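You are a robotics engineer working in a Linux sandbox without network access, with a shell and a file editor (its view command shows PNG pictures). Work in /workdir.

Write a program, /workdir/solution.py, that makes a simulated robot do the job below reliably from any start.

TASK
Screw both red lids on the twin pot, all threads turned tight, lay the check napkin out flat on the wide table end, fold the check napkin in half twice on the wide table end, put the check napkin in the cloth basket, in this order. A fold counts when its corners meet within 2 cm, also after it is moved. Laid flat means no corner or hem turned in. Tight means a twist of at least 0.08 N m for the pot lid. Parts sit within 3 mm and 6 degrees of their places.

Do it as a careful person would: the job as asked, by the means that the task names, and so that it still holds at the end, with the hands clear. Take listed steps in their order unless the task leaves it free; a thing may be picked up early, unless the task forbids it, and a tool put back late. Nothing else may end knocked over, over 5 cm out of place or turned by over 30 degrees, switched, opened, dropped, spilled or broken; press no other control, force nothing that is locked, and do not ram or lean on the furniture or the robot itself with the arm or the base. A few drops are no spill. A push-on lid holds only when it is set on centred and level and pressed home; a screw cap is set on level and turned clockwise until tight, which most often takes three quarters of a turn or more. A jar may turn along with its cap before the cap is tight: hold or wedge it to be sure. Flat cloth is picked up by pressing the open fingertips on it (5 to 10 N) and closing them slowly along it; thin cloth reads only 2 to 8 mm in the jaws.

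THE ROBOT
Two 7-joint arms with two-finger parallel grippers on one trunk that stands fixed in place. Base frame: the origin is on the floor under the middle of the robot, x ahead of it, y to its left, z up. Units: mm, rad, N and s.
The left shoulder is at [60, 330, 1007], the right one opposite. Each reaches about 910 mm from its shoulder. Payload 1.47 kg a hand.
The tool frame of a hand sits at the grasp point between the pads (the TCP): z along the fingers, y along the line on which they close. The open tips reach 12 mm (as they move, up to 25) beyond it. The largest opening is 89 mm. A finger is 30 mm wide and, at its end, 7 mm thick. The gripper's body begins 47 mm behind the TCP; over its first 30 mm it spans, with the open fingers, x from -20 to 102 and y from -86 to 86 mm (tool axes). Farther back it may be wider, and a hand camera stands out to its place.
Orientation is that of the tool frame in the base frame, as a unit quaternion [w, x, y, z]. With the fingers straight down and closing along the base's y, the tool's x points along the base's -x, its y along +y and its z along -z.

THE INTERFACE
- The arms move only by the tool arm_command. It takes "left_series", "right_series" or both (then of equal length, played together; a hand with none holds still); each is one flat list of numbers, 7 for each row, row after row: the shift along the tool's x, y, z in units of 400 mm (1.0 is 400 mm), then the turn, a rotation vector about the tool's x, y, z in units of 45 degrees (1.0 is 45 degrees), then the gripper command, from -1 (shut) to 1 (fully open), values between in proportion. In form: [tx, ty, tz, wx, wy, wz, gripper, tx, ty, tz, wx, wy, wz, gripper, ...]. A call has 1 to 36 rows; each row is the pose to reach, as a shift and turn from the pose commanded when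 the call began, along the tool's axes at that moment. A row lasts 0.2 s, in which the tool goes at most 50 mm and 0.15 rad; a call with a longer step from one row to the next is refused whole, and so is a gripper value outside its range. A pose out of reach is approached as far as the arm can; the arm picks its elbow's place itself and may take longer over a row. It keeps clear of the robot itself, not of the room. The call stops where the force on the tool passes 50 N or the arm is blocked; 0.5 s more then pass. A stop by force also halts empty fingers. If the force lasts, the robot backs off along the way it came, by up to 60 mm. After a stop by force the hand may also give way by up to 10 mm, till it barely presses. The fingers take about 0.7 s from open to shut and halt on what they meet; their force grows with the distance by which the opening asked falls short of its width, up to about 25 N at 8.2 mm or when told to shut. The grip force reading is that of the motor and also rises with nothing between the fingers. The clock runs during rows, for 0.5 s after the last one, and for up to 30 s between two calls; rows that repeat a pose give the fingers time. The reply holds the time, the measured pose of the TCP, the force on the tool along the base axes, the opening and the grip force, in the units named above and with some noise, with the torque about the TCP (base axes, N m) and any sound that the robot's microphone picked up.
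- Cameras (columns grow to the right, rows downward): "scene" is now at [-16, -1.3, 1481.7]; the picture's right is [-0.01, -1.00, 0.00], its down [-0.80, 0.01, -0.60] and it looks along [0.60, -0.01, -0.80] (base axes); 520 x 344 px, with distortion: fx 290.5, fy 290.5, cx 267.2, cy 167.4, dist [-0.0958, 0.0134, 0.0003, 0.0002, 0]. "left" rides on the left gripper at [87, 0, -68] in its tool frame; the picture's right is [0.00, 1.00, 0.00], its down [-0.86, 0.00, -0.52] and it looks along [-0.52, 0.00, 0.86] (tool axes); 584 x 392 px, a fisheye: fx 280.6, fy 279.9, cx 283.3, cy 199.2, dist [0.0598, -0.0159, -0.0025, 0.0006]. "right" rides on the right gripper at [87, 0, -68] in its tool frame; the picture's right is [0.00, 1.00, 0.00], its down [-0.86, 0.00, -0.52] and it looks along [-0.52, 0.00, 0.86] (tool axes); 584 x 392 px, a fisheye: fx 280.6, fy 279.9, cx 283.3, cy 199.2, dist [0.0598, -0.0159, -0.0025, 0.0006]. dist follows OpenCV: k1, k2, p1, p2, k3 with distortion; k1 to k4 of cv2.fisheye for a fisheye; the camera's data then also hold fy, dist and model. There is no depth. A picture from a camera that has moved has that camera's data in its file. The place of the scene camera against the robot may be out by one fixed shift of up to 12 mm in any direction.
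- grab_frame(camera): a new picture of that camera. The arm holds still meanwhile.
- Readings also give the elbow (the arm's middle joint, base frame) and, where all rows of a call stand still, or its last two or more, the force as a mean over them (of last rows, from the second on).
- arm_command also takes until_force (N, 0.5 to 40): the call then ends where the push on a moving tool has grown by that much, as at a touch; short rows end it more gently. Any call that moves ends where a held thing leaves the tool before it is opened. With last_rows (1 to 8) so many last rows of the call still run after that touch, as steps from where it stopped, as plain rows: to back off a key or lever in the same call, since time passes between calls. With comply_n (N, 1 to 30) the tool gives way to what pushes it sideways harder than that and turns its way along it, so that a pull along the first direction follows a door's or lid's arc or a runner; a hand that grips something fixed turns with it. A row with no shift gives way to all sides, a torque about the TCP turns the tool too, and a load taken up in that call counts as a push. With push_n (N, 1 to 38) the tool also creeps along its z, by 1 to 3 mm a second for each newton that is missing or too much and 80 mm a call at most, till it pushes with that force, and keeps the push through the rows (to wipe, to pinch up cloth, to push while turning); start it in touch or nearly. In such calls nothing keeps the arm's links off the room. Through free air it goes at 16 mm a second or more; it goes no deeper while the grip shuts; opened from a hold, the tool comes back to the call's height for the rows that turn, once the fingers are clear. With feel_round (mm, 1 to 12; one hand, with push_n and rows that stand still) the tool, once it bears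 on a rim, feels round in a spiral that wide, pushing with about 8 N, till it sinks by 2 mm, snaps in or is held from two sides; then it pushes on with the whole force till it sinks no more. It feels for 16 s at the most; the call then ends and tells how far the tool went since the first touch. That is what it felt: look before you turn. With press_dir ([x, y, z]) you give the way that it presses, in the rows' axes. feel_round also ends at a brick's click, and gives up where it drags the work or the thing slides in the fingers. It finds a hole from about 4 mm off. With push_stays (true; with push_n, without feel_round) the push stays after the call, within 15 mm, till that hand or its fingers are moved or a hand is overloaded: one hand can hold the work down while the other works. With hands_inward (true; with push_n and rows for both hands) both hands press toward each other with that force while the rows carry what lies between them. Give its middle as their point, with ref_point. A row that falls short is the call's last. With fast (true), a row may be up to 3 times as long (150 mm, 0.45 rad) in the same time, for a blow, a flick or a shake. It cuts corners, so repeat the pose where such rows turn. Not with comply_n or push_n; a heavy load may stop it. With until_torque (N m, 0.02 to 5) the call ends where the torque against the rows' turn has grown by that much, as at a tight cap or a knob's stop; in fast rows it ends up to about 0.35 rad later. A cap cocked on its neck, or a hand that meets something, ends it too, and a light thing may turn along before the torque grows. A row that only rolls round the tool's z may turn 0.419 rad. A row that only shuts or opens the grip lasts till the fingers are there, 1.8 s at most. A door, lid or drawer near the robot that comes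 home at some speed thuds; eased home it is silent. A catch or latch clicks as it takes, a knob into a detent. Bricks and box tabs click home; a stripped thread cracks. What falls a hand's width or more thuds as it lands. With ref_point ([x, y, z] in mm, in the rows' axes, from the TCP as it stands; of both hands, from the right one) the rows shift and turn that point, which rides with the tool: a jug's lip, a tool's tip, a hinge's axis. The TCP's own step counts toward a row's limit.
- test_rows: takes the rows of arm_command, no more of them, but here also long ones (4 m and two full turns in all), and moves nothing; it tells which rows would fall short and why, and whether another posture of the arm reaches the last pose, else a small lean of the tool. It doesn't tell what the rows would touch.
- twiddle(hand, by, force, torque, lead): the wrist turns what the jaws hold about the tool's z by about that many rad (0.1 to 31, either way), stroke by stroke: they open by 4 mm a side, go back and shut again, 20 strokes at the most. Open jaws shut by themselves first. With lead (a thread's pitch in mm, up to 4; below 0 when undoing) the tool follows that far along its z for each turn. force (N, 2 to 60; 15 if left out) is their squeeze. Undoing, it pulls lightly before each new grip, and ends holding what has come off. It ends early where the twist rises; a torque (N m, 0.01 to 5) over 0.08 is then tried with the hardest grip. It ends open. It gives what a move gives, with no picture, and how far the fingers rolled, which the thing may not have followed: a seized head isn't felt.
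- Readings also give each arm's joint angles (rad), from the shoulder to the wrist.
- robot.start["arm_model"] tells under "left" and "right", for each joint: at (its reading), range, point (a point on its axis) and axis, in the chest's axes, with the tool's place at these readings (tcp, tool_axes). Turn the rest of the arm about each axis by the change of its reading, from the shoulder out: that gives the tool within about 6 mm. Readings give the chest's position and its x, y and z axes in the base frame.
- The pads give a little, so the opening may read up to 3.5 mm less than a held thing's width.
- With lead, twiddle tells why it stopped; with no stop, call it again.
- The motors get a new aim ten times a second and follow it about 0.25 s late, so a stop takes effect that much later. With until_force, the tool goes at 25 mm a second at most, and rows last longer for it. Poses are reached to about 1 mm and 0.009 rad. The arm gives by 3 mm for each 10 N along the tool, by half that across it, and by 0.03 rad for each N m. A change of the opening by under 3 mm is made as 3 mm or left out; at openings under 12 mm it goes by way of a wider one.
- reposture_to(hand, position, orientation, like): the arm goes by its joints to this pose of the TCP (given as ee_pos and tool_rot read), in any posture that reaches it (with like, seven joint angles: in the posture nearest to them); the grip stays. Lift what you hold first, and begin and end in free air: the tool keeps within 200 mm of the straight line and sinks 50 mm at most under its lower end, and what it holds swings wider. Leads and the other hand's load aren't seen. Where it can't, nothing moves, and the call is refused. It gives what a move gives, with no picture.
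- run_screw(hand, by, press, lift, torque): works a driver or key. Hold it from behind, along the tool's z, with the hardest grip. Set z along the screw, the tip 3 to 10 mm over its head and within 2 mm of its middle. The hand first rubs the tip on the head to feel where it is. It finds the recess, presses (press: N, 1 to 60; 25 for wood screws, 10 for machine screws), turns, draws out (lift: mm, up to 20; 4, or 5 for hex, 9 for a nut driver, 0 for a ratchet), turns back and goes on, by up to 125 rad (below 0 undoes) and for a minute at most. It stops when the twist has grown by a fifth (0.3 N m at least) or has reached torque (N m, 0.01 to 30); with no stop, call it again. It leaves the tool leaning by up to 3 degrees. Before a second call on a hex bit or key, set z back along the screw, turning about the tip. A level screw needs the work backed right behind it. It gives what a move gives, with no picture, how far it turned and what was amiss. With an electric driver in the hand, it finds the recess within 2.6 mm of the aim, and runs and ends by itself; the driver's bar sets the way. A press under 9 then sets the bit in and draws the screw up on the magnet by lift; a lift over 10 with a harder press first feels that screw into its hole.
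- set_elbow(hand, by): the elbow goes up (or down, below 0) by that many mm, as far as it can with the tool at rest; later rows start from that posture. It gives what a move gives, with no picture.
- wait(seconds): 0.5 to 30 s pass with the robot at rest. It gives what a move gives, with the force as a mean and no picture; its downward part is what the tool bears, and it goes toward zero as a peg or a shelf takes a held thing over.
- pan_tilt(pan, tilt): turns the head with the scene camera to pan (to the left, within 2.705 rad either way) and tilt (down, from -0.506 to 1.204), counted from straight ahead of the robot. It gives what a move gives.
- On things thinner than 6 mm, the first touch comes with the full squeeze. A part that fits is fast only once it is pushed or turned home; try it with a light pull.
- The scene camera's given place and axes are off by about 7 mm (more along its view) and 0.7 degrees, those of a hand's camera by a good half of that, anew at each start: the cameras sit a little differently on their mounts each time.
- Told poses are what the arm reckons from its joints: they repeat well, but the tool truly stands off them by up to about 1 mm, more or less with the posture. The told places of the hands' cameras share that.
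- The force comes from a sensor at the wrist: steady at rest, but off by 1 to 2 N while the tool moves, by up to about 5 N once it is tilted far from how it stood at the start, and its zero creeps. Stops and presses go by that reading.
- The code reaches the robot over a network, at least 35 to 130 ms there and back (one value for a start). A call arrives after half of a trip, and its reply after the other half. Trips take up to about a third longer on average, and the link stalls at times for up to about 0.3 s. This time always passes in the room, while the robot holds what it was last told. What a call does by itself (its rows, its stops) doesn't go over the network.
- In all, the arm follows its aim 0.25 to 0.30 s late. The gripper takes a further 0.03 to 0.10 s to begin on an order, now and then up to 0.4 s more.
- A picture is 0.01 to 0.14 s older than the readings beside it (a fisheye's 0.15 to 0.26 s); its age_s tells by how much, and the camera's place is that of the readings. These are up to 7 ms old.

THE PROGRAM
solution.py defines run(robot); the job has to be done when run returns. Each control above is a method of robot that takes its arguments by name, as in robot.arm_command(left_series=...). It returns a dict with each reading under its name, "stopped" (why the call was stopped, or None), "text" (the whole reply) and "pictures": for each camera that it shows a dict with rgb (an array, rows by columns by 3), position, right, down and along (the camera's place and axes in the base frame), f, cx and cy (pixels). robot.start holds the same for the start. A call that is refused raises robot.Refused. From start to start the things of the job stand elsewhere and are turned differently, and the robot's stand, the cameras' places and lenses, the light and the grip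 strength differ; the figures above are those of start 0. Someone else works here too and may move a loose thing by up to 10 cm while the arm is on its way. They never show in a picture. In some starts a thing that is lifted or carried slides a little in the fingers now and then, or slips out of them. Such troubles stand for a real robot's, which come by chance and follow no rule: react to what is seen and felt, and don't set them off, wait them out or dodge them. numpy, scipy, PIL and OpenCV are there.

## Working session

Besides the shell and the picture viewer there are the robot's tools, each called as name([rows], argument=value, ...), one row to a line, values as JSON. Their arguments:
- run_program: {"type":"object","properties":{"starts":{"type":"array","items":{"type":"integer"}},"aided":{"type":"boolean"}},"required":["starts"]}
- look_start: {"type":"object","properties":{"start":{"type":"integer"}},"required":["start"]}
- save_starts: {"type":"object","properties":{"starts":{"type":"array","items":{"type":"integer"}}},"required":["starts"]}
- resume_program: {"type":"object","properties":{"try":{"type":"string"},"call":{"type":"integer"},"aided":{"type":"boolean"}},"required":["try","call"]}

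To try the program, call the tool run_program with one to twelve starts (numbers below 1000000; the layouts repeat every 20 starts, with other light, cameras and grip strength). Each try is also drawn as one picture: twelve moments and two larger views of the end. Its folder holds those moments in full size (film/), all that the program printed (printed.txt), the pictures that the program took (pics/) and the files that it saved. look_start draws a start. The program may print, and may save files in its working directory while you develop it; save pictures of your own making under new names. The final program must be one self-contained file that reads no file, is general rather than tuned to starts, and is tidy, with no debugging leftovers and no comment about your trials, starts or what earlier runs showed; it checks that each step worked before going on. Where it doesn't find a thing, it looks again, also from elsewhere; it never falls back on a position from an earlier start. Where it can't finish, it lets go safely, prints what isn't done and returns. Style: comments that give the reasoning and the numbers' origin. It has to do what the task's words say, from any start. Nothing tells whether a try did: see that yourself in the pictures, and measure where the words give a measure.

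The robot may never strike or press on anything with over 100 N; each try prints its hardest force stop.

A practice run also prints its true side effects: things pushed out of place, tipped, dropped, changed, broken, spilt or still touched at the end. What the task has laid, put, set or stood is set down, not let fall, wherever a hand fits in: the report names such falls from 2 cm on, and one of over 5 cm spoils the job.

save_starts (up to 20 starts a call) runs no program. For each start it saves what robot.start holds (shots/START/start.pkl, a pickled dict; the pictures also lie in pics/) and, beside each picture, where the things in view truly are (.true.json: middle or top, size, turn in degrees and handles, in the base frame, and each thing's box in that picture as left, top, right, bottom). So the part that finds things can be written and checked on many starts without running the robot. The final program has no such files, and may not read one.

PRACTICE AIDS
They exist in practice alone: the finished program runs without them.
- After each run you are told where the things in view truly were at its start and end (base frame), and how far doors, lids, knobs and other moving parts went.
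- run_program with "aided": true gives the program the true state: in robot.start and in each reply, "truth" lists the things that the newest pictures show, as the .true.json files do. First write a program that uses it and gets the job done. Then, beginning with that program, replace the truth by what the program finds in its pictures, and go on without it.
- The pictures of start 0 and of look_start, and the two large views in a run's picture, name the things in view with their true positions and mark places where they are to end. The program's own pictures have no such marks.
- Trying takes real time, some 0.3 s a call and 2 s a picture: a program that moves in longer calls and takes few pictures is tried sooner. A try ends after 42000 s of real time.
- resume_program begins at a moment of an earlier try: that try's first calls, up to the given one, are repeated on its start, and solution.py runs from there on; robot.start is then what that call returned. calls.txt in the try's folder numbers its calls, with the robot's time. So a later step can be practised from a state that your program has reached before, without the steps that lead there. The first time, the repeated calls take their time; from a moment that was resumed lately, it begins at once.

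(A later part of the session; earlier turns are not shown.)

```bash
cd /workdir; cat src/50_napvision.py; cat src/20_camera.py
```

```text
# ---------------------------------------------------------------- seeing the napkin

PINCH = 32.0    # opening before a pinch: it gathers a pleat half as high


class Napkin:
    """The napkin's outline as one view shows it."""

    def __init__(self, plan):
        self.plan, self.mask = plan, cloth_mask(plan)
        self.area = self.plan.area(self.mask)
        if self.area < 50 * 50:
            raise Setback("the napkin is not in view")
        contour = max(cv2.findContours(self.mask.astype(np.uint8), cv2.RETR_EXTERNAL, cv2.CHAIN_APPROX_NONE)[0], key=len)
        self.outline = self.plan.xy[contour[:, 0, 1], contour[:, 0, 0]]
        self.middle = self.plan.xy[self.mask].mean(0)

    def extreme(self, direction):
        return self.outline[(self.outline @ direction).argmax()]

    def tips(self):
        """The outline's pointed places, sharpest first: a free corner has a quarter of cloth round it."""
        share = self.plan.at(self.plan.mean(self.mask | ~self.plan.seen, np.ones_like(self.mask), 7), self.outline)
        found = []
        for index in np.argsort(share):
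            if (not found or share[index] < 0.42) and all(distance(self.outline[index], other) > 45 for other in found):
                found.append(self.outline[index])
        return found

    def corners(self):
        """Where the outline's four straight sides meet: near left, near right, far right, far left."""
        box = cv2.boxPoints(cv2.minAreaRect(self.outline.astype(np.float32))).astype(float)
        box = box[np.argsort([-bearing(corner - box.mean(0)) % 360 for corner in box])][[2, 1, 0, 3]]
        ways = np.array([unit(way) for way in np.roll(box, -1, 0) - box])
        nearest = np.argmin([np.abs((self.outline - start) @ across(way)) for start, way in zip(box, ways)], 0)
        lines = []
        for index, (start, way, length) in enumerate(zip(box, ways, side_lengths(box))):
            # The corners themselves may be round or curled, so a side's ends are left out.
            side = self.outline[(nearest == index) & (np.abs((self.outline - start) @ way / length - 0.5) < 0.42)]
            if len(side) < 20:
                return box
            line = cv2.fitLine(side.astype(np.float32), cv2.DIST_HUBER, 1.0, 0.01, 0.01).ravel()
            lines.append([*across(line[:2]), across(line[:2]) @ line[2:]])
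        pairs = np.stack([np.roll(lines, 1, 0), lines], 1)
        return np.linalg.solve(pairs[..., :2], pairs[..., 2:])[..., 0]

    def wave(self, place, direction):
        """The checks' swing along that direction round that place; its phase tells where white lies."""
        plan = self.plan
        # A window of about one check's radius tells directions some 10 degrees apart.
        cloth = plan.shrunk(self.mask & plan.seen, 4)
        swing = (np.exp(-((plan.xy - place) ** 2).sum(-1) / (2 * 24 ** 2)) * cloth
                 * (plan.blueness - plan.mean(plan.blueness, cloth, 12)))
        return (swing * np.exp(2j * np.pi * (plan.xy - place) @ direction / CHECK)).sum()

    def stripes(self, place, direction):
        """How strongly the checks round that place repeat along and across that direction."""
        return sum(abs(self.wave(place, way)) ** 2 for way in (direction, across(direction)))

    def to_middle(self, place, along):
        """How far along from a place within 6 mm of it the uppermost layer's middle line runs."""
        white = np.angle(self.wave(place, along)) / (2 * np.pi) * CHECK
        return min(white + np.array([MIDDLE_OFF_WHITE, -MIDDLE_OFF_WHITE]), key=abs)

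    def to_edge(self, place, outward):
        """How far outward from a place near it the outline runs."""
        ahead, aside = np.array([outward, across(outward)]) @ (self.outline - place).T
        ahead = ahead[(np.abs(aside) < 12) & (np.abs(ahead) < 45)]
        if not len(ahead):
            raise Setback("the napkin's edge isn't where it was")
        return float(np.median(ahead))

    def shear(self):
        """How far to the left of the far hem's middle the near hem's lies, by the open napkin's checks."""
        corners = self.corners()
        along = lengthwise(corners)
        waves = np.array([self.wave(corners.mean(0) + by * across(along), along) for by in (-115, 0, 115)])
        # Cut off by the hems, the outer windows are centred only 218 apart.
        return np.angle(waves[1:] / waves[:-1]).sum() / (2 * np.pi) * CHECK * SHORT / 218

    def corner_gaps(self):
        """How far the cloth stays from each of its corners."""
        return np.linalg.norm(self.outline - self.corners()[:, None], axis=2).min(1)

    def corner_lacks(self):
        """How much area between its straight sides the cloth leaves bare near each corner."""
        plan, corners = self.plan, self.corners()
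        bare = plan.xy[plan.shrunk(plan.inside(corners), 1.5) & plan.seen & ~self.mask]
        return (np.linalg.norm(bare - corners[:, None], axis=2) < 45).sum(1) * plan.cell ** 2

    def bluntness(self, corner):
        """The outline's width 3 mm in from its end at that corner; blur makes it 10 for a sharp one."""
        outward = unit(np.sign(corner - self.middle))
        reach = self.outline @ outward
        return np.ptp(self.outline[reach > reach.max() - 3] @ across(outward))

    def cut_off(self, index):
        """How far the outline stays from the square corner that would just enclose it there."""
        corner, *neighbours = np.roll(self.corners(), -index, 0)[[0, 1, 3]]
        near = self.outline[np.linalg.norm(self.outline - corner, axis=1) < 45]
        along_hems = near @ np.transpose([unit(neighbour - corner) for neighbour in neighbours])
        return np.linalg.norm(along_hems - along_hems.min(0), axis=1).min()

    def pinch_near(self, layout, hand, goal, closings, yaw=None, margin=2):
        """The pinch nearest to goal, along one of these directions, with both fingertips wholly on cloth."""
        places = goal + np.moveaxis(np.mgrid[-70:71:2, -70:71:2], 0, -1).reshape(-1, 2)
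        places = places[np.argsort(np.linalg.norm(places - goal, axis=1))]
        cloth, options = self.plan.shrunk(self.mask, margin), []
        for closing in closings:
            pads = np.array([side * (PINCH / 2 + depth) * closing + width * across(closing) for side in (1, -1)
                             for depth in (0, FINGER_THICKNESS) for width in np.linspace(-0.5, 0.5, 5) * FINGER_WIDTH])
            fits = places[self.plan.at(cloth, places[:, None] + pads).min(1) > 0.5]
            for place in np.concatenate([fits[:20], fits[20::25]]):
                with suppress(Setback):
                    pose = pinch_pose(layout, hand, place, closing, yaw=yaw)
                    # A leaning finger holds with its corner only: 3 degrees count as a millimetre.
                    options.append((distance(place, goal) + np.hypot(*pose.lean) / 3, pose))
                    break
        if not options:
            raise Setback("no place to pinch the napkin")
        return min(options, key=lambda option: option[0])[1]


def side_lengths(corners):
    """Of the near, right, far and left side."""
    return np.linalg.norm(corners - np.roll(corners, -1, 0), axis=1)


def lengthwise(corners):
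    """The direction from the right side's middle to the left one's."""
    near_left, near_right, far_right, far_left = corners
    return unit(near_left + far_left - near_right - far_right)


def lowest_corner(views, place, toward):
    """Where the sight lines to the lowest yellow of the napkin that hangs over that place meet.

    Also returns by how much they miss each other: two low corners may each be lowest in one view."""
    axes = wall_axes(toward)
    # From 215 mm up, the sight lines pass over the basket and all else that is tan.
    centre, sights = axes @ above(place, 335), []
    for view in views:
        plan = Plan(view.turned(axes), centre, (120, 200), centre[2])
        yellow = plan.opened(pale(plan) & (plan.blueness < -0.35) & (plan.redness > -0.05), 4)
        points = plan.xy[yellow & best_patch(plan.closed(yellow, 22), yellow)]
        if len(points) < 200:
            return None, np.inf
        lowest = points[points[:, 0] < points[:, 0].min() + 5].mean(0)
        sights.append(unit(np.array([*lowest, centre[2]]) @ axes - view.place))
    apart = views[1].place - views[0].place
    lengths = np.linalg.lstsq(np.transpose([sights[0], -sights[1]]), apart, rcond=None)[0]
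    ends = [view.place + length * sight for view, length, sight in zip(views, lengths, sights)]
    return np.mean(ends, 0), distance(*ends)


def pinch_pose(layout, hand, place, closing, opening=PINCH, yaw=None):
    """The hand on the table at that place, turned near that yaw or else with its camera to the left.

    Both fingertips must touch, so the hand may lean only about the line on which they close."""
    turn = arm_bearing(hand, place)
    outward = across(closing) * np.sign(across(closing) @ heading(turn))
    first = jaw_yaw(closing, 225 + turn if yaw is None else yaw)
    for yaw in (first, first - 180, first + 180):
        for lean in range(0, 46, 2):
            pose = Pose(above(place, FINGER_WIDTH / 2 * np.sin(np.radians(lean))), yaw, lean * outward, opening)
            if within_reach(hand, pose):
                if 10 < yaw - turn < 350 and layout.has_room(pose):
                    return pose
                break
    raise Setback("no room or reach for a pinch")

# ---------------------------------------------------------------- cameras

# A hand camera's nominal mount in the tool frame: its place, and its right, down and along.
MOUNT_PLACE = np.array([87.0, 0.0, -68.0])
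MOUNT_PITCH = 31.2
MOUNT_AXES = Rotation.from_euler("y", -MOUNT_PITCH, degrees=True).apply([[0, 1, 0], [-1, 0, 0], [0, 0, 1]])


class View:
    """A picture with its lens and the camera's place."""

    def __init__(self, picture, place=None, axes=None):
        self.rgb = picture["rgb"]
        self.place = np.array(picture["position"] if place is None else place, float)
        self.axes = np.array([picture[k] for k in ("right", "down", "along")] if axes is None else axes, float)
        self.focal = np.array([picture["f"], picture.get("fy", picture["f"])])
        self.centre = np.array([picture["cx"], picture["cy"]])
        self.dist = np.array(picture["dist"], float)
        self.fisheye = picture["model"] == "fisheye"
        self.cast = np.zeros(2)    # what light and camera add to a plan's redness and blueness
        # Pixels that show the room. The fisheye goes dark 310 px from its centre.
        rows, columns = np.indices(self.rgb.shape[:2])
        self.clear = (np.hypot(columns - self.centre[0], rows - self.centre[1]) < 310).astype(np.uint8)

    def project(self, points):
        x, y, z = np.moveaxis((np.asarray(points, float) - self.place) @ self.axes.T, -1, 0)
        k = self.dist
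        if self.fisheye:
            radius = np.hypot(x, y) + 1e-9
            angle = np.arctan2(radius, z)
            scale = angle * np.polyval([k[3], k[2], k[1], k[0], 1], angle ** 2) / radius
            u, v = x * scale, y * scale
        else:
            x, y = x / np.maximum(z, 1e-3), y / np.maximum(z, 1e-3)
            r2 = x * x + y * y
            scale = np.polyval([k[4], k[1], k[0], 1], r2)
            u = x * scale + 2 * k[2] * x * y + k[3] * (r2 + 2 * x * x)
            v = y * scale + 2 * k[3] * x * y + k[2] * (r2 + 2 * y * y)
        return np.stack([u, v], -1) * self.focal + self.centre

    def sample(self, points):
        """Colours at a 2-D array of points, and whether each of them is in sight."""
        pixels = np.clip(self.project(points), -1e4, 1e4).astype(np.float32)
        rgb = cv2.remap(self.rgb.astype(np.float32), pixels, None, cv2.INTER_LINEAR)
        return rgb, cv2.remap(self.clear, pixels, None, cv2.INTER_NEAREST) > 0

    def onto(self, points, z):
        """Where the sight lines through these points meet the level z."""
        rays = np.asarray(points, float) - self.place
        return (self.place + rays * (z - self.place[2]) / rays[..., 2:])[..., :2]

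    def turned(self, axes):
        """The same view in other axes, given as rows."""
        view = copy(self)
        view.place, view.axes = axes @ self.place, self.axes @ axes.T
        return view


def wall_axes(toward):
    """Up, left and back: in these axes a sheet that hangs across that direction lies level."""
    return np.array([[0, 0, 1], [*across(toward), 0], [*-toward, 0]])


class Plan:
    """A view redrawn from straight above, true to scale for things on the level z."""

    def __init__(self, view, centre, half, z=TABLE_Z + 2, cell=1.0):
        self.view, self.z, self.cell = view, z, cell
        half = np.broadcast_to(half, 2)
        self.origin = np.asarray(centre[:2], float) - half
        self.xy = self.origin + cell * np.moveaxis(np.indices((2 * half / cell).astype(int) + 1), 0, -1)
        self.rgb, self.seen = view.sample(np.dstack([self.xy, np.full(self.xy.shape[:2], z)]))
        # Log ratios to green depend little on light and shade. (redness, blueness): table (1.0, 0.1),
        # tray (-0.7, -0.4), basket (0.2, -0.4), napkin from white (0, -0.1) to yellow (0.15, -0.9).
        # The 4 tames dark noise.
        logs = np.log(cv2.GaussianBlur(self.rgb, (0, 0), 0.8) + 4)
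        self.redness, self.blueness = (logs[..., channel] - logs[..., 1] - cast
                                       for channel, cast in zip((0, 2), view.cast))

    def index(self, places):
        return (np.asarray(places, float) - self.origin) / self.cell

    def at(self, layer, places):
        """A layer's values at these places; zero off the plan."""
        return ndimage.map_coordinates(layer.astype(np.float32), np.moveaxis(self.index(places), -1, 0), order=1)

    def inside(self, polygon):
        """Mask of the convex hull of these places."""
        mask = np.zeros(self.seen.shape, np.uint8)
        hull = cv2.convexHull(np.round(self.index(polygon)[:, ::-1]).astype(np.int32))
        return cv2.fillConvexPoly(mask, hull, 1) > 0

    def disc(self, diameter):
        size = 2 * int(diameter / self.cell / 2) + 1
        return cv2.getStructuringElement(cv2.MORPH_ELLIPSE, (size, size))

    def opened(self, mask, diameter):
        return cv2.morphologyEx(mask.astype(np.uint8), cv2.MORPH_OPEN, self.disc(diameter)) > 0

    def closed(self, mask, diameter):
        return cv2.morphologyEx(mask.astype(np.uint8), cv2.MORPH_CLOSE, self.disc(diameter)) > 0

    def grown(self, mask, by):
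        return cv2.dilate(mask.astype(np.uint8), self.disc(2 * by)) > 0

    def shrunk(self, mask, by):
        return ~self.grown(~mask, by)

    def mean(self, layer, weight, sigma):
        """A layer's local mean over the masked or weighted cells."""
        total, count = (cv2.GaussianBlur((weight * part).astype(np.float32), (0, 0), sigma / self.cell)
                        for part in (layer, 1))
        return total / (count + 1e-9)

    def area(self, mask):
        return float(mask.sum()) * self.cell ** 2


def best_patch(mask, weight=None):
    """The connected part of a mask that holds the most weight (or area)."""
    labels, count = ndimage.label(mask)
    if not count:
        return mask
    return labels == 1 + np.argmax(ndimage.sum(mask if weight is None else weight, labels, range(1, count + 1)))


def mounted_view(picture, error):
    """A hand camera's view in the tool frame; error is its mount's shift (mm) and turn (rad)."""
    return View(picture, MOUNT_PLACE + error[:3], Rotation.from_rotvec(error[3:]).apply(MOUNT_AXES))


def finger_outline(opening):
    """Points on the open fingers' silhouette, the edges' directions and a point inside (tool frame).

    The four edges of a finger: its end, the end and the rear side of its pad, and its back."""
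    face = opening / 2 + 1.3       # the pad's rounded border lies this far behind its face
    edges = [((15, face + 2, 11), (15, face + 5, 11), 4),
             ((12, face + 0.25, 12), (-10, face + 0.25, 12), 10),
             ((-15, face - 0.15, 8), (-15, face - 0.15, -14), 10),
             ((15, face + 7.5, 10), (15, face + 7.5, -1), 7)]
    rows = [np.array([point, unit(np.subtract(end, start)), (0, face + 2, 0)]) * [1, side, 1]
            for side in (1, -1) for start, end, count in edges for point in np.linspace(start, end, count)]
    return np.moveaxis(np.array(rows), 1, 0)


def find_finger_edges(picture, opening, error, search):
    """Where the fingers' outline shows in a picture: pixels, outward normals and which are good."""
    view = mounted_view(picture, error)
    points, directions, inner = finger_outline(opening)
    pixels = view.project(points)
    normals = (view.project(points + directions) - pixels)[:, ::-1] * [1, -1]
    normals /= np.linalg.norm(normals, axis=1, keepdims=True)
    normals *= np.sign(((pixels - view.project(inner)) * normals).sum(1))[:, None]
    # The fingers are dark and grey; everything behind them is brighter or more colourful.
    rgb = view.rgb.astype(np.float32)
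    vivid = ndimage.gaussian_filter(np.sqrt(2 * rgb.max(2) - rgb.min(2)), 0.7)

    def read(where):
        return ndimage.map_coordinates(vivid, [where[..., 1], where[..., 0]], order=1, mode="nearest")

    shifts = np.moveaxis(np.indices((2 * search + 1,) * 2) - search, 0, -1).reshape(-1, 1, 2)
    for finger in (points[:, 1] > 0, points[:, 1] < 0):
        tried, out = pixels[finger] + shifts, normals[finger]
        score = np.clip(read(tried + 1.5 * out) - read(tried - 1.5 * out), -1, 2)
        score -= 0.15 * np.clip(read(tried - 3 * out) - 8, 0, 9)
        pixels[finger] = tried[score.sum(1).argmax()]
    offsets = np.arange(-3, 3.01, 0.1)
    lines = pixels[:, None] + offsets[:, None] * normals[:, None]
    rise = read(lines + 0.8 * normals[:, None]) ** 2 - read(lines - 0.8 * normals[:, None]) ** 2
    best = rise.argmax(1)
    good = (rise.max(1) > 12) & (best > 0) & (best < len(offsets) - 1)
    return lines[np.arange(len(best)), best], normals, good


def colour_cast(view, opening):
    """A picture's cast, from the grey pads of the open fingers (view in the tool frame).

    Dark greys overstate it by half, which the 15 offsets; in plain light they have (0, -0.06)."""
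    pads = [[(x, side * opening / 2, z) for x in range(-10, 11) for z in range(-20, 7)] for side in (1, -1)]
    logs = np.log(view.sample(pads)[0].mean((0, 1)) + 15)
    return logs[[0, 2]] - logs[1] - [0.0, -0.06]


def mount_error(picture, opening):
    """How a hand camera really sits, from its own open fingers, and what share of their outline fits.

    Mounts are off by some 4 mm and 0.4 degrees (the weak priors), too much for a lid on its neck."""
    error, points = np.zeros(6), finger_outline(opening)[0]
    for search in (24, 0):
        pixels, normals, good = find_finger_edges(picture, opening, error, search)

        def misfit(guess):
            gaps = ((mounted_view(picture, guess).project(points) - pixels) * normals).sum(1)
            return np.concatenate([good * gaps, guess[:3] / 4, guess[3:] / 0.005])

        error = least_squares(misfit, error, loss="cauchy", f_scale=0.5 + search / 8,
                              x_scale=[1, 1, 1, 0.005, 0.005, 0.005]).x
    return error, np.mean(good & (np.abs(misfit(error)[:len(good)]) < 0.7))
```

```bash
cd /workdir; for f in dev/j4.py dev/j5.py dev/j6.py dev/j7.py dev/hook.py dev/q28.py dev/q26.py dev/lib.py dev/ed.py; do echo "#### $f"; cat $f; done
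```

```text
#### dev/j4.py
# gather every strip / packet measurement with truth
exec(open('/workdir/dev/lib.py').read())
import json
from multiprocessing import Pool
def one(f):
    rows=[]; run=f[:-8]; L=open(f).read().split('\n'); pics=[]
    for i,l in enumerate(L):
        if ' pic ' in l: pics.append((int(l.split()[0][1:]),l.split()[2]))
        if l.startswith('MEAS') and L[i+1].startswith('TRUE'):
            try:
                vs=[loadview(f'{run}/v{n:03d}_{cam}.pkl')[0] for n,cam in pics[-2:]]
                own=np.array(json.loads(re.search(r'\[\[.*?\]\]',L[i+1]).group(0)),float)
                c=np.array(json.loads(re.search(r'\[\[.*?\]\]',l).group(0)),float)
                if c.shape!=(4,2) or distance(vs[0].place,vs[1].place)<30: continue
                rows.append(dict(run=run.split('/')[-1],pic=pics[-1][0],views=vs,own=own,c=c,line=l))
            except Exception as e: pass
    return rows
fs=[f for pre in sys.argv[1:] for f in sorted(glob.glob(f'/workdir/runs/{pre}*/log.txt'))]
rows=[r for f in fs for r in one(f)]
print(len(rows)); pickle.dump(rows,open('/tmp/j4.pkl','wb'))
#### dev/j5.py
exec(open('/workdir/dev/lib.py').read())
R=pickle.load(open('/tmp/j4.pkl','rb'))
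def wave(n,place,direction,sig):
    plan=n.plan; i=np.round(plan.index(place)).astype(int); sl=tuple(slice(max(0,a-45),a+46) for a in i)
    if not hasattr(n,'sw'):
        cloth=plan.shrunk(n.mask&plan.seen,2); n.sw=cloth*(plan.blueness-plan.mean(plan.blueness,cloth,12))
    d=plan.xy[sl]-place
    return (np.exp(-(d**2).sum(-1)/(2*sig**2))*n.sw[sl]*np.exp(2j*np.pi*d@direction/CHECK)).sum()
def height(N,C,k,ins,sig=9):
    """relative heights at offsets ins (along x inward, along y inward) from corner k"""
    out=[]
    for a,b in ins:
        P=[c[k]+a*unit(c[3-k]-c[k])+b*unit(c[k^1]-c[k]) for c in C]
        ph=np.angle(wave(N[1],P[1],AHEAD,sig)/wave(N[0],P[0],AHEAD,sig))/(2*np.pi)*CHECK
        sl=[(p[0]-n.plan.view.place[0])/(n.plan.view.place[2]-TABLE_Z) for n,p in zip(N,P)]
        out.append(ph/(sl[1]-sl[0]))
    return np.array(out)
rows=[]
for r in R:
    s=side_lengths(r['c']); kind='strip' if s[0]>350 else 'packet'
    if not (120<s[1]<160 and (380<s[0]<440 or 190<s[0]<235)): continue
    try: N=[Napkin(without_floor(Plan(v,r['c'].mean(0),(120,260),TABLE_Z+2))) for v in r['views']]
    except Setback: continue
    C=[n.corners() for n in N]
    for k in ((2,3) if kind=='strip' else (2,)):
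        own=r['own'][np.argsort(np.linalg.norm(r['own'][:,:2]-r['c'][k],axis=1))[:2 if kind=='strip' else 4]]
        d=np.linalg.norm(own[:,None]-own,axis=2).max()
        H=height(N,C,k,[(12,12),(22,22),(12,32),(32,12),(60,70),(20,90)])
        rows.append(dict(run=r['run'],pic=r['pic'],kind=kind,k=k,d=d,H=H,z=own[:,2]-720,ins=((own[:,:2]-r['c'][k])*np.sign(r['c'].mean(0)-r['c'][k])),err=strip_error(r['c']) if kind=='strip' else packet_error(r['c'])))
pickle.dump(rows,open('/tmp/j5.pkl','wb'))
for kind in ('strip','packet'):
    print(kind,sum(r['kind']==kind for r in rows))
    for r in sorted(rows,key=lambda r:-(r['H'][:4].max()-r['H'][4])):
        if r['kind']==kind and (r['d']>17 or r['H'][:4].max()-r['H'][4]>6):
            print(r['run'],r['pic'],r['k'],'d',round(r['d']),'err',round(r['err']),'H',(r['H'][[0,1,2,3,5]]-r['H'][4]).round().astype(int),'z',r['z'].astype(int),r['ins'].astype(int).tolist())
#### dev/j6.py
src=open('/workdir/dev/j5.py').read(); exec(open('/workdir/dev/j3.py').read().split("if __name__")[0]); exec(src[src.index('def wave'):src.index('rows=[]')])
for run in sorted(glob.glob('runs/110*')+glob.glob('runs/116*')):
    fs=sorted(glob.glob(run+'/pics/*.png'),key=lambda f:int(f.split('/')[-1].split('_')[0])); s=run[5:]
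    for name,idx,ks in (('flat',(-11,-10),(0,1,2,3)),('strip',(-9,-8),(2,3)),('packet',(-5,-4),(2,))):
        try:
            V=[view(fs[i]) for i in idx]; m=nap(V[0],(170,235)).middle
            N=[Napkin(without_floor(Plan(v,m,(170,260)))) for v in V]; C=[n.corners() for n in N]; s+=' '+name
            for k in ks:
                H=height(N,C,k,[(12,12),(22,22),(12,32),(32,12),(60,70)]); s+=' '+str((H[:4]-H[4]).round().astype(int).tolist()).replace(' ','')
        except Exception as e: s+=' '+str(e)
    print(s)
#### dev/j7.py
import glob,re,json,sys
tot=0
for pre in sys.argv[1:]:
  for f in sorted(glob.glob(f'/workdir/runs/{pre}*/log.txt')):
    s=[]; last=''
    for l in open(f):
        if l.startswith('>>'):
            k=l.split()[1]
            if k in('take_long_hem','take_near_hem','turn_over','fold_lengthwise','put_down'): s.append({'take_long_hem':'LONG','take_near_hem':'NEAR','turn_over':'TURN','fold_lengthwise':'fold|','put_down':'x'}[k])
            last=k
        if l.startswith('SEEN') and last=='draw_out':
            sides=json.loads(re.search(r'sides (\[.*?\])',l).group(1)); a=l.split()[-1]
            s.append(f'({sides[1]},{sides[3]} {a[:5]})'); last=''
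    print(f.split('/')[-2],' '.join(s))
#### dev/hook.py

# ======== DEV HOOK (not part of the final program)
import pickle, time as _time
np.set_printoptions(suppress=True, linewidth=220, precision=1)
_LOG=[]; _N=[0]; _T0=_time.time()
def log(*a):
    if not _LOG: _LOG.append(open('log.txt','w'))
    _print(*a,file=_LOG[0],flush=True)
_print=print
def print(*a): _print(*a); log('PRINT',*a)
def truth(b,name): return [t for t in b.readings.get('truth') or [] if t['name']==name]
def tline(b):
    if not b.readings.get('truth'): return ''
    if getattr(b,'stage','lids')=='lids':
        return ' | '+' '.join(f"{t['name'][-3:]}{[int(v) for v in t['centre']]}{t['yaw']:.0f}/{t['tilt']}".replace(' ','') for t in b.readings['truth'] if 'pot' in t['name'] and 'tray' not in t['name'])
    t=truth(b,'check napkin')
    return f" | {np.array(t[0]['own_corners']).astype(int).tolist()} top{t[0]['top_z']:.0f} o{t[0]['lies_open']}".replace(', ',',') if t else ''
_send=Body.send
def send(b,series,options):
    r=_send(b,series,options); _N[0]+=1; s=f"#{_N[0]} t={b.readings['clock']:.1f} "
    for h in series:
        p=b.pose(h); g=series[h][-1]
        s+=f"{h[0].upper()}{np.round(p.tip-[0,0,720],1).tolist() if p.tip[2]<735 else np.round(p.tip-[0,0,720]).astype(int).tolist()} y{p.yaw:.0f} l{np.round(p.lean).astype(int).tolist()} e{distance(p.tip,g.tip):.1f} op{b.opening(h)} F{b.force(h).tolist()} tz{b.twist(h)} j={np.round(b.readings[h+'_joint angles'],1).tolist()} ".replace(', ',',')
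    snd=[l for l in b.readings['text'].split('\n') if 'sound' in l or 'heard' in l or 'short' in l]
    log(s,options or '',('ASKED' if 'asked' in r else r[:200]) if r else '',snd or '',tline(b).strip()); return r
Body.send=send
_pic=Body.picture
def picture(b,camera):
    r=b.robot.grab_frame(camera=camera); _N[0]+=1
    if 'truth' in r: b.readings['truth']=r['truth']
    p=r['pictures'][camera]
    pickle.dump({'pic':p,'readings':{k:v for k,v in b.readings.items() if k not in('pictures','arm_model')},'mount':b.mount,'camera':camera},open(f'v{_N[0]:03d}_{camera}.pkl','wb'))
    log(f'#{_N[0]} pic',camera); return p
Body.picture=picture
_init=Body.__init__
def init(b,robot):
    _init(b,robot)
    if not hasattr(robot,'_w'):
        robot._w=1; f=robot.reposture_to
        def g(**k):
            _N[0]+=1; h=k['hand']
            try: r=f(**k)
            except robot.Refused as e: log(f'#{_N[0]} reposture REFUSED',e); raise
            log(f'#{_N[0]} t={r["clock"]:.1f} reposture',h,b.readings[h+'_joint angles'],r[h+'_joint angles'],r['stopped'] or ''); return r
        robot.reposture_to=g
    for h in SIDE:
        if b.readings[h+'_finger_force']>8: b.asked[h]=0 if b.opening(h)<20 else 45
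Body.__init__=init

def start(robot):
    b=Body(robot); b.stage='nap'; L=Layout()
    if robot.start['clock']<0.1:
        b.park('left','right'); robot.pan_tilt(pan=0,tilt=0.92); _N[0]+=1
        L.survey(View(b.picture('scene')),(620,0),(380,850))
        for p in truth(b,'twin pot'): L.pot=[np.array(p['centre'][:2])+s*41*heading(p['yaw']) for s in (1,-1)]
    else:
        key=robot.start['clock']; STATE=min(STATES,key=lambda s:distance(s['key'],key)); b.n=STATE['n']; log('STATE',b.n)
        L.front,L.tray,L.basket,*pot=map(np.array,STATE['L']); L.pot=list(pot[0]) if pot else []
        b.mount={h:np.array(m) for h,m in STATE['mount'].items()}; b.mount_fit={h:1 for h in SIDE}
    return b,L
def keep(b,L): pickle.dump({'L':(L.front,L.tray.round(1).tolist(),L.basket.round(1).tolist(),np.round(L.pot,1).tolist()),'mount':{h:m.tolist() for h,m in b.mount.items()}},open('state.pkl','wb'))
def skew(c): return distance(c[0],c[2])-distance(c[1],c[3])
def report(n):
    c=n.corners(); log('SEEN',c.round().astype(int).tolist(),'sides',side_lengths(c).round().astype(int).tolist(),'gaps',n.corner_gaps().round().astype(int).tolist(),'area',round(n.area/LONG/SHORT,3))
_ov=overview
def overview(b,L):
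    n=_ov(b,L); keep(b,L); log('gap',round(L.gap),L.spot(0).round()); report(n); return n
def _named(f):
    def g(*a,**k):
        log('>>',f.__name__); return f(*a,**k)
    return g
for _k in 'swap_to_flap catch_lowest take_long_hem take_near_hem lay_back draw_out put_down fold_lengthwise fold_crosswise put_in_basket make_room iron smooth take_crest turn_over'.split(): globals()[_k]=_named(globals()[_k])
def spreadof(b):
    t=truth(b,'check napkin')
    if t:
        c=np.array(t[0]['own_corners']); return np.linalg.norm(c[:,None]-c,axis=2).round(1)[np.triu_indices(4,1)].tolist()
_le=lid_edge
def lid_edge(v,p):
    r=_le(v,p); log('edge',round(r,1)); return r
_hi=home_in
def home_in(*a):
    r=_hi(*a); log('home',np.round(r,1)); return r
_hang=hang
def hang(b,*a):
    r=_hang(b,*a); t=truth(b,'check napkin'); s=''
    if t:
        c=np.array(t[0]['own_corners'])
        for h in SIDE:
            d=np.linalg.norm(c-b.pose(h).tip,axis=1); s+=f' {h[0]}:c{d.argmin()}@{d.min():.0f}'
    log('HANG',round(r),s); return r
_pn=Napkin.pinch_near
def _pn2(n,L,hand,goal,*a,**k):
    r=_pn(n,L,hand,goal,*a,**k); log('GOAL',hand,np.round(goal).astype(int).tolist(),'->',np.round(r.tip[:2]).astype(int).tolist(),round(r.yaw)); return r
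Napkin.pinch_near=_pn2
_lc=lowest_corner
def lowest_corner(*a):
    r=_lc(*a); log('LOWEST',None if r[0] is None else np.round(r[0]).astype(int).tolist(),np.round(r[1])); return r
_uh=upper_half
def upper_half(f,o):
    r=_uh(f,o); log('UPPER',r,round(np.log(f.stripes(o,heading(-62))/f.stripes(o,heading(62))),1)); return r
_ho=hangs_open
def hangs_open(b):
    r=_ho(b); log('OPEN',r); return r
def cs(b): return np.array(truth(b,'check napkin')[0]['own_corners']) if truth(b,'check napkin') else None
_ms=measure; _L=[]
def measure(b,near,*a):
    r=_ms(b,near,*a)
    t=truth(b,'check napkin')
    log('MEAS',r.round().astype(int).tolist(),side_lengths(r).astype(float).round(1).tolist(),'strip',round(strip_error(r),1),'packet',round(packet_error(r),1))
    if t: log('TRUE',np.array(t[0]['own_corners']).astype(int).tolist(),spreadof(b),'top',t[0]['top_z'],t[0]['lies_open'])
    return r
_dn=do_napkin
def do_napkin(b,L):
    b.stage='nap'; log('NAPKIN t',b.readings['clock'],round(_time.time()-_T0)); return _dn(b,L)
_tv=two_views
def two_views(b,near,height,*a):
    r=_tv(b,near,height,*a)
    if height==410:
        c=mean_corners(r); own=cs(b); s=''
        if own is not None:
            o=np.array([own[np.linalg.norm(own[:,:2]-p,axis=1).argmin()] for p in c]); off=np.median(o[:,:2]-c,0)
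            s=' '.join(f"c{np.linalg.norm(own[:,:2]-c[k],axis=1).argmin()}:in{(o[k,:2]-off-c[k])@unit(np.sign(c.mean(0)-c[k])):.0f}z{o[k,2]-720:.0f}" for k in range(4))+f' off{off.round()} tskew {skew(o[:,:2]):.0f}'
        log('FLAT blunt',[int(r[k//2].bluntness(c[k])) for k in range(4)],'over',[int(r[1-k//2].bluntness(c[k])) for k in range(4)],'lack',np.mean([n.corner_lacks() for n in r],0).astype(int).tolist(),'shear',round(np.mean([n.shear() for n in r]),1),s,truth(b,'check napkin')[0]['lies_open'] if own is not None else '')
    return r
_pc=plan_crosswise
def plan_crosswise(*a):
    g,s=_pc(*a); log('PLAN',{h:np.round(p.lean).tolist() for h,p in g.items()},round(s)); return g,s
_tm=Napkin.to_middle
def _tm2(n,p,a):
    r=_tm(n,p,a); log('MIDDLE',np.round(p).tolist(),round(r,1)); return r
Napkin.to_middle=_tm2
_ir=iron
def iron(b,L,c,curls,ends,by):
    log('IRON',{h[0]:curls[i] for h,i in ends.items()},list(ends.values()),round(by,1)); return _ir(b,L,c,curls,ends,by)
#### dev/q28.py

def run(robot):
    b=Body(robot); b.stage='nap'; L=find_layout(b)
    for p in truth(b,'twin pot'): L.pot=[np.array(p['centre'][:2])+s*41*heading(p['yaw']) for s in (1,-1)]
    try:
        n=overview(b,L); log('CORNERS',cs(b).tolist())
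        c=n.corners()
        b.look_at('right',above(c[2:].mean(0)+[0,-130],0),170,180,0)
        turn_over(b,L); b.picture('scene')
        n=overview(b,L); log('CORNERS',cs(b).tolist())
        two_views(b,n.middle,410,0)
    except Setback as e: print('not done:',e)
    print('real',round(_time.time()-_T0))
#### dev/q26.py

def run(robot):
    b=Body(robot); b.stage='nap'; L=find_layout(b)
    for p in truth(b,'twin pot'): L.pot=[np.array(p['centre'][:2])+s*41*heading(p['yaw']) for s in (1,-1)]
    try: stow_napkin(b,L,0); print('done')
    except Setback as e: print('not done:',e)
    print('real',round(_time.time()-_T0))
#### dev/lib.py
import glob,pickle,re,sys
for _f in sorted(glob.glob('/workdir/src/*.py')): exec(compile(open(_f).read(),_f,'exec'))
np.set_printoptions(suppress=True, linewidth=220, precision=1)
class FakeRobot:
    def __init__(s,d): s.d=d; s.start=dict(d['readings'],pictures={})
    def grab_frame(s,camera): return {'pictures':{camera:s.d['pic']}}
def loadview(f):
    d=pickle.load(open(f,'rb'))
    if d['camera']=='scene': return View(d['pic']),d
    b=Body(FakeRobot(d)); b.mount=dict(d['mount']); b.mount_fit={h:1 for h in SIDE}
    return b.look(d['camera']),d
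def loadlayout(run):
    L=Layout(); s=pickle.load(open(f'{run}/state.pkl','rb'))['L']; L.front=s[0]; L.tray=np.array(s[1]); L.basket=np.array(s[2]); L.pot=list(np.array(s[3])); return L
def img(plan,*masks):
    im=plan.rgb.clip(0,255).astype(np.uint8).copy()
    for m,c in zip(masks,[(0,0,255),(0,255,0),(255,0,255)]):
        cv2.drawContours(im,cv2.findContours(m.astype(np.uint8),cv2.RETR_LIST,cv2.CHAIN_APPROX_NONE)[0],-1,c,1)
    return im[::-1,::-1]
def save(name,ims):
    h=max(i.shape[0] for i in ims)
    cv2.imwrite(name,np.hstack([np.pad(i,((0,h-i.shape[0]),(0,4),(0,0))) for i in ims])[...,::-1])
#### dev/ed.py
def sub(path, old, new):
    path='/workdir/'+path; s=open(path).read(); assert s.count(old)==1,(path,s.count(old),old[:60]); open(path,'w').write(s.replace(old,new))
def between(path, a, b, new):
    path='/workdir/'+path; s=open(path).read(); i=s.index(a); j=s.index(b,i) if b else len(s); open(path,'w').write(s[:i]+new+s[j:])
```

```bash
cd /workdir; cat src/10_head.py src/30_body.py src/80_basket.py
```

```text
"""Screw the lids on the twin pot, then spread, fold and put away the check napkin.

Lengths are mm, angles degrees unless named otherwise; places are in the base frame.
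"""
from contextlib import suppress
from copy import copy
from dataclasses import dataclass, replace
from itertools import chain, combinations, product, repeat

import cv2
import numpy as np
from scipy import ndimage
from scipy.optimize import least_squares
from scipy.spatial.transform import Rotation

# Sizes of the furniture and the things, as measured. Their places are always looked for.
TABLE_Z = 720.0                    # height of the table top
TABLE_DEPTH = 360.0                # of the wide table end, front to back
TRAY_FLOOR, TRAY_HEIGHT = 4.0, 12.0
LID_RADIUS, LID_HEIGHT = 29.0, 14.0
RIM_RADIUS = 24.4                  # middle of the thin rim of a pot's neck
RIM_Z = TABLE_Z + TRAY_FLOOR + 70.0
NECK_SPACING = 82.0
BASKET_SIZE, BASKET_HEIGHT, BASKET_FLOOR = np.array([260.0, 200.0]), 35.0, 4.0
LONG, SHORT = 410.0, 273.0         # the napkin's hems
CHECK = 30.3                       # its pattern's period
MIDDLE_OFF_WHITE = 6.1             # from the middle of a white stripe to the napkin's
DIAGONAL = float(np.hypot(LONG, SHORT))

# The robot.
SIDE = {"left": 1, "right": -1}    # sign of y on that hand's side
OTHER = {"left": "right", "right": "left"}
OPEN = 89.0
TIP = 25.0                         # shut fingertips lie this far past the TCP
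FINGER_WIDTH, FINGER_THICKNESS = 30.0, 7.0


class Setback(Exception):
    """A step did not work; the caller looks again and retries."""


def unit(vector):
    vector = np.asarray(vector, float)
    return vector / np.linalg.norm(vector)


def heading(angle):
    """Level unit vector(s) at that angle from the base's x."""
    angle = np.radians(angle)
    return np.stack([np.cos(angle), np.sin(angle)], -1)


def bearing(vector):
    return float(np.degrees(np.arctan2(vector[1], vector[0])))


def across(vector):
    """The level vector a quarter turn to the left."""
    return np.array([-vector[1], vector[0]])


def distance(a, b):
    return float(np.linalg.norm(np.subtract(a, b)))


def above(place, height):
    """The point that high over the table top."""
    return np.array([place[0], place[1], TABLE_Z + height])


# ---------------------------------------------------------------- the arms

FINGERS_DOWN = Rotation.from_euler("y", 180, degrees=True)
ROW_SHIFT, ROW_TURN, ROW_ROLL, CALL_ROWS = 45.0, 7.8, 22.0, 36    # a little under the interface's limits
WRIST_BEHIND, WRIST_ASIDE = 247.0, 76.0    # the wrist's centre from the TCP, by the arm model
WRIST_REACH = 625.0                        # the straight arm has 649; the rest keeps the elbow bent


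@dataclass(frozen=True)
class Pose:
    """Where a hand's fingertips are, and how it is turned and opened.

    At yaw 180 the jaws close along y and the camera is on the far side; the last joint allows
    about 175 degrees either way of the arm's bearing plus 180, so yaw isn't wrapped. lean is a
    level vector: how many degrees the fingers point that way off straight down."""
    tip: np.ndarray
    yaw: float = 180.0
    lean: tuple = (0.0, 0.0)
    opening: float = 0.0

    @property
    def rotation(self):
        swing = Rotation.from_rotvec([self.lean[1], -self.lean[0], 0], degrees=True)
        return swing * Rotation.from_euler("z", self.yaw, degrees=True) * FINGERS_DOWN

    @property
    def tcp(self):
        return self.tip - self.rotation.apply([0, 0, TIP])

    def shifted(self, by):
        return replace(self, tip=self.tip + by)

    def toward(self, goal, share):
        def mix(a, b):
            return np.add(a, share * np.subtract(b, a))
        return Pose(mix(self.tip, goal.tip), float(mix(self.yaw, goal.yaw)), mix(self.lean, goal.lean),
                    float(mix(self.opening, goal.opening)))


def drawn_back(opening):
    """By how much open fingertips fall short of TIP: they swing on links of 55 mm."""
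    return 55 - np.sqrt(55 ** 2 - (opening / 2 - 9) ** 2)


def shoulder(hand):
    return np.array([60.0, 330.0 * SIDE[hand], 1007.0])


def parked(hand):
    """To the side, out of the other hand's and the head's way."""
    return Pose(above((350, 440 * SIDE[hand]), 240), opening=OPEN)


def arm_bearing(hand, place):
    return bearing(np.subtract(place[:2], shoulder(hand)[:2]))


def within_reach(hand, pose):
    along = pose.rotation.apply([0, 0, 1])
    offset = pose.tcp - WRIST_BEHIND * along - shoulder(hand)
    aside = np.linalg.norm(np.cross(offset, along)) - WRIST_ASIDE
    return np.hypot(offset @ along, aside) <= WRIST_REACH


def leaning(hand, pose, direction=None):
    """The pose, leant along direction (else away from the shoulder) just enough to be reached."""
    direction = heading(arm_bearing(hand, pose.tip)) if direction is None else np.asarray(direction)
    for extra in range(0, 66, 2):
        leant = replace(pose, lean=np.add(pose.lean, extra * direction))
        if within_reach(hand, leant):
            return leant
    raise Setback("out of the arm's reach")


def jaw_yaw(closing, near):
    """Of the yaws at which the jaws close along that level vector, the one next to near."""
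    yaw = bearing(closing) - 90
    return yaw + 180 * round((near - yaw) / 180)


class Body:
    """The robot in terms of fingertip poses, with its latest readings."""

    def __init__(self, robot):
        self.robot = robot
        self.readings = dict(robot.start)
        self.asked = {hand: min(self.opening(hand), OPEN) for hand in SIDE}
        self.mount = {hand: np.zeros(6) for hand in SIDE}
        self.mount_fit = {hand: 0.0 for hand in SIDE}
        self.casts = {hand: [] for hand in SIDE}
        for hand in SIDE:
            if hand in robot.start["pictures"]:
                self.calibrate(hand, robot.start["pictures"][hand])

    def opening(self, hand):
        return self.readings[hand + "_opening"]

    def force(self, hand):
        return np.array(self.readings[hand + "_ft_force"])

    def twist(self, hand):
        """Torque that resists a clockwise turn about the vertical, N m."""
        return self.readings[hand + "_ft_torque"][2]

    def pose(self, hand):
        w, *xyz = self.readings[hand + "_tool_rot"]
        rotation = Rotation.from_quat([*xyz, w])
        along = rotation.apply([0, 0, 1])
        level = max(np.hypot(*along[:2]), 1e-9)
        lean = along[:2] / level * np.degrees(np.arctan2(level, -along[2]))
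        tip = np.array(self.readings[hand + "_ee_pos"]) + TIP * along
        yaw = np.degrees((Pose(tip, 0.0, lean).rotation.inv() * rotation).as_rotvec() @ [0, 0, -1])
        # The last joint tells which full turn the yaw is in.
        rough = arm_bearing(hand, tip) + 180 + SIDE[hand] * np.degrees(self.readings[hand + "_joint angles"][6])
        return Pose(tip, yaw + 360 * round((rough - yaw) / 360), lean, self.asked[hand])

    def move(self, paths, step=ROW_SHIFT, rows=1, rest=0, **options):
        """Take each hand through its list of poses, in step with the other.

        A leg has at least rows rows of at most step mm; rest rows then stand still. Returns whether
        a stop asked for in options came; any other stop is a Setback."""
        last = {hand: self.pose(hand) for hand in paths}
        series = {hand: [] for hand in paths}
        for leg in zip(*paths.values()):
            goals = dict(zip(paths, leg))
            count = max(rows, *(self.rows_needed(last[hand], goals[hand], step) for hand in paths))
            for hand in paths:
                series[hand] += [last[hand].toward(goals[hand], (i + 1) / count) for i in range(count)]
            last = goals
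        for hand in paths:
            series[hand] += [last[hand]] * rest
        for first in range(0, len(next(iter(series.values()))), CALL_ROWS):
            parts = {hand: poses[first:first + CALL_ROWS] for hand, poses in series.items()}
            stopped = self.send(parts, options)
            if stopped and "asked" in stopped:
                return True
            if stopped:
                raise Setback(stopped)
        return False

    @staticmethod
    def rows_needed(start, goal, step):
        shift, tilt = distance(start.tip, goal.tip), distance(start.lean, goal.lean)
        only_rolls = shift == 0 and tilt == 0
        turn = (abs(goal.yaw - start.yaw) + tilt) / (ROW_ROLL if only_rolls else ROW_TURN)
        return int(np.ceil(max(shift / step, turn)))

    def send(self, series, options):
        """One call of arm_command, its rows counted from where the tools stand."""
        arguments = {}
        for hand, poses in series.items():
            start = self.pose(hand)
            back = start.rotation.inv()
            rows = [[*back.apply(pose.tcp - start.tcp) / 400, *(back * pose.rotation).as_rotvec() / (np.pi / 4),
                     np.clip(2 * pose.opening / OPEN - 1, -1, 1)] for pose in poses]
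            arguments[hand + "_series"] = np.round(rows, 6).ravel().tolist()
        try:
            reply = self.robot.arm_command(**arguments, **options)
        except self.robot.Refused as refusal:
            raise Setback(str(refusal)) from refusal
        self.readings.update(reply)
        self.asked.update({hand: poses[-1].opening for hand, poses in series.items()})
        if "out of reach" in reply["text"] and not reply["stopped"] and any(
                distance(self.pose(hand).tip, poses[-1].tip) > 12 for hand, poses in series.items()):
            for hand in series:
                self.straighten(hand)
            return "the arm fell short"
        return reply["stopped"]

    def go(self, hand, *poses, **how):
        return self.move({hand: poses}, **how)

    def grip(self, hands, opening, **how):
        """Change the opening where the hands stand."""
        self.move({hand: [replace(self.pose(hand), opening=opening)] for hand in hands}, **how)

    def way_to(self, hand, goal):
        """Straight up from the table first, then on to the goal."""
        pose = self.pose(hand)
        return [leaning(hand, replace(pose, tip=above(pose.tip, max(pose.tip[2] - TABLE_Z, 110)))), goal]

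    def park(self, *hands):
        paths = {hand: self.way_to(hand, parked(hand)) for hand in hands
                 if distance(self.pose(hand).tip, parked(hand).tip) > 20 or self.opening(hand) < OPEN - 2}
        if paths:
            self.move(paths)
        for hand in hands:
            self.straighten(hand)

    def reposture(self, hand, pose, like):
        """Go to a pose in free air by the joints, in the posture nearest to like; if refused, stay."""
        with suppress(self.robot.Refused):
            self.readings.update(self.robot.reposture_to(
                hand=hand, position=pose.tcp.tolist(), orientation=np.roll(pose.rotation.as_quat(), 1).tolist(),
                like=[float(angle) for angle in like]))

    def straighten(self, hand, limit=0.7):
        """Bring the elbow back over the line from shoulder to hand.

        Row by row the elbow wanders sideways, till the first joint would meet its end."""
        joints, pose = self.readings[hand + "_joint angles"], self.pose(hand)
        if abs(joints[2]) > limit:
            turn = arm_bearing(hand, pose.tip)
            first, last = SIDE[hand] * np.radians([-turn, pose.yaw - turn - 180])
            self.reposture(hand, pose, [first, 0.2, 0.0, joints[3], 0.0, 1.2, last])

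    def picture(self, camera):
        return self.robot.grab_frame(camera=camera)["pictures"][camera]

    def calibrate(self, hand, picture):
        """Learn the camera's mount and cast from the open fingers; before a dark ground they fit badly."""
        if self.opening(hand) < OPEN - 2:
            return
        if self.mount_fit[hand] < 0.9:
            error, fit = mount_error(picture, self.opening(hand))
            if fit > max(self.mount_fit[hand], 0.5):
                self.mount[hand], self.mount_fit[hand] = error, fit
        self.casts[hand].append(colour_cast(mounted_view(picture, self.mount[hand]), self.opening(hand)))

    def look(self, hand):
        """The hand camera's view, placed by the calibrated mount, with the fingers masked out."""
        picture = self.picture(hand)
        self.calibrate(hand, picture)
        local = mounted_view(picture, self.mount[hand])
        tool = View(picture).axes.T @ MOUNT_AXES
        view = View(picture, self.readings[hand + "_ee_pos"] + tool @ local.place, local.axes @ tool.T)
        # The pads' colour wanders by 0.04 with how they face the light; only what is beyond that is a cast.
        cast = np.median(self.casts[hand] or [view.cast], 0)
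        view.cast = cast - np.clip(cast, -0.04, 0.04)
        half = self.opening(hand) / 2
        end = TIP + 1 - drawn_back(2 * half)
        for side in (1, -1):
            corners = [(x, side * (half + y), z) for x in (-18, 18)
                       for y, z in ((-1, end), (11, end), (17, end - 16), (-1, -45), (50, -45))]
            cv2.fillConvexPoly(view.clear, cv2.convexHull(local.project(corners).astype(np.int32)), 0)
        return view

    def viewpoint(self, hand, target, height, yaw=180.0, lean=0.0):
        """A pose whose camera is that high over the target and has it in the picture's clear part.

        The fingers hide what lies over 11 degrees below the optical axis, so the target goes 12 above."""
        for extra in range(0, 60, 4):
            pose = Pose(np.zeros(3), yaw, lean * -heading(yaw) + extra * heading(arm_bearing(hand, target)), OPEN)
            sight = pose.rotation.apply(Rotation.from_euler("y", 12 - MOUNT_PITCH, degrees=True).apply([0, 0, 1]))
            camera = target + sight * height / sight[2]
            pose = pose.shifted(camera - pose.tcp - pose.rotation.apply(MOUNT_PLACE))
            if within_reach(hand, pose):
                return pose
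        raise Setback("no viewpoint within reach")

    def look_at(self, hand, target, height, yaw=180.0, lean=0.0, alone=False):
        """A view of the target from a viewpoint; if alone, the other hand parks meanwhile."""
        paths = {hand: self.way_to(hand, self.viewpoint(hand, target, height, yaw, lean))}
        if alone:
            paths[OTHER[hand]] = self.way_to(OTHER[hand], parked(OTHER[hand]))
        # Two rows of rest: the arm lags 0.3 s and the picture another 0.25 s.
        self.move(paths, rest=2)
        view = self.look(hand)
        for moved in paths:
            self.straighten(moved)
        return view


# ---------------------------------------------------------------- the basket

BASKET_WALL = 7.0    # from the outside of the basket's rim to the inside of its flared wall, half way up
NOSE = 24.0          # opening for the bite on a folded napkin's crest


def find_basket(body, layout):
    """The basket's middle and its long axis, pointing left, from its rim seen from above."""
    guess = layout.basket.mean(0)
    view = body.look_at("left", above(guess, BASKET_HEIGHT), 330, lean=15, alone=True)
    plan = without_floor(Plan(view, guess, (190, 280), TABLE_Z + BASKET_HEIGHT))
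    tan = best_patch(plan.opened(ndimage.binary_fill_holes(basket_cells(plan)), 40))
    if plan.area(tan) < 0.8 * BASKET_SIZE.prod():
        raise Setback("the basket is not in full view")
    box = cv2.boxPoints(cv2.minAreaRect(plan.xy[tan].astype(np.float32))).astype(float)
    axis = unit(max(box[1] - box[0], box[2] - box[1], key=np.linalg.norm))
    return box.mean(0), axis * np.sign(axis[1])


def shove(body, hand, wall, by, height):
    """Push the wall at that place by so much along y, with two fingers side by side so that it turns square."""
    onward = np.sign(by) * LEFTWARD
    touching = wall - FINGER_WIDTH / 2 * onward
    touch_down(body, {hand: leaning(hand, Pose(above(touching - 25 * onward, height - 6), 270, opening=50))})
    pose = body.pose(hand)
    body.go(hand, replace(pose, tip=np.array([*touching + by * LEFTWARD, pose.tip[2]])), step=6)
    body.go(hand, *(leaning(hand, body.pose(hand).shifted([*-10 * onward, rise])) for rise in (0, 90)), step=25)


def make_room(body, layout):
    """Move the basket and the tray apart if the gap is too narrow for the napkin and the fingers at its hems.

    Each may end 50 mm out of place, and the pot may have crept 11 on its tray already."""
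    lacking = LONG + 70 - layout.gap
    if lacking > 8:
        middle, _ = find_basket(body, layout)
        shove(body, "left", middle + (BASKET_SIZE[0] / 2 - BASKET_WALL) * LEFTWARD, min(lacking, 38), 16)
        body.park("left")
    if lacking > 38 + 8:
        edge = np.array([(layout.tray[:, 0].min() + layout.tray[:, 0].max()) / 2, layout.tray[:, 1].max()])
        shove(body, "right", edge, -min(lacking - 38, 28), 4)


def take_crest(body, layout, corners):
    """Pinch the very nose of the second crest; a wider bite would draw the top layer along.

    The hand gives way to the hind finger as it closes. A bite that misses shifts nothing."""
    onward, crest = lengthwise(corners), corners[[0, 3]].mean(0)
    for past in (1, -3, -7):    # where the leading pad comes down, counted from the outline
        grip = pinch_pose(layout, "left", crest + (past - NOSE / 2) * onward, onward, NOSE, yaw=180)
        touch_down(body, {"left": grip.shifted([0, 0, 4])})
        pose = body.pose("left")
        with suppress(Setback):
            body.go("left", pose, replace(pose.shifted([*-NOSE / 4 * onward, 0]), opening=0), rows=6, push_n=2)
            body.go("left", body.pose("left").shifted([*12 * onward, 14]), rows=3)
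            check_held(body, "left")
            return body.pose("left")
        body.grip(["left"], NOSE)
    raise Setback("the folded napkin's crest can't be taken")


def put_in_basket(body, layout, corners):
    """Draw the folded napkin by its crest over the rim into the basket, and return the basket's middle.

    Kept low, the layers lie on each other all the way; hanging free, they would slip apart."""
    middle, axis = find_basket(body, layout)
    grip = take_crest(body, layout, corners)
    # The path runs a little near the robot, which keeps the four loose corners off the far wall.
    wall = middle - (BASKET_SIZE[0] / 2 - 4) * axis + 8 * across(axis) - grip.tip[:2]
    carry(body, {"left": Pose(grip.tip, jaw_yaw(axis, 180))},
          [(wall + travel * axis, height, 0) for travel, height in ((-30, 50), (90, 50), (185, 30), (219, 12))],
          step=16, rest=2)
    body.grip(["left"], 20)
    body.go("left", leaning("left", body.pose("left").shifted([0, 0, 70]), AHEAD), step=15)
    return middle
```

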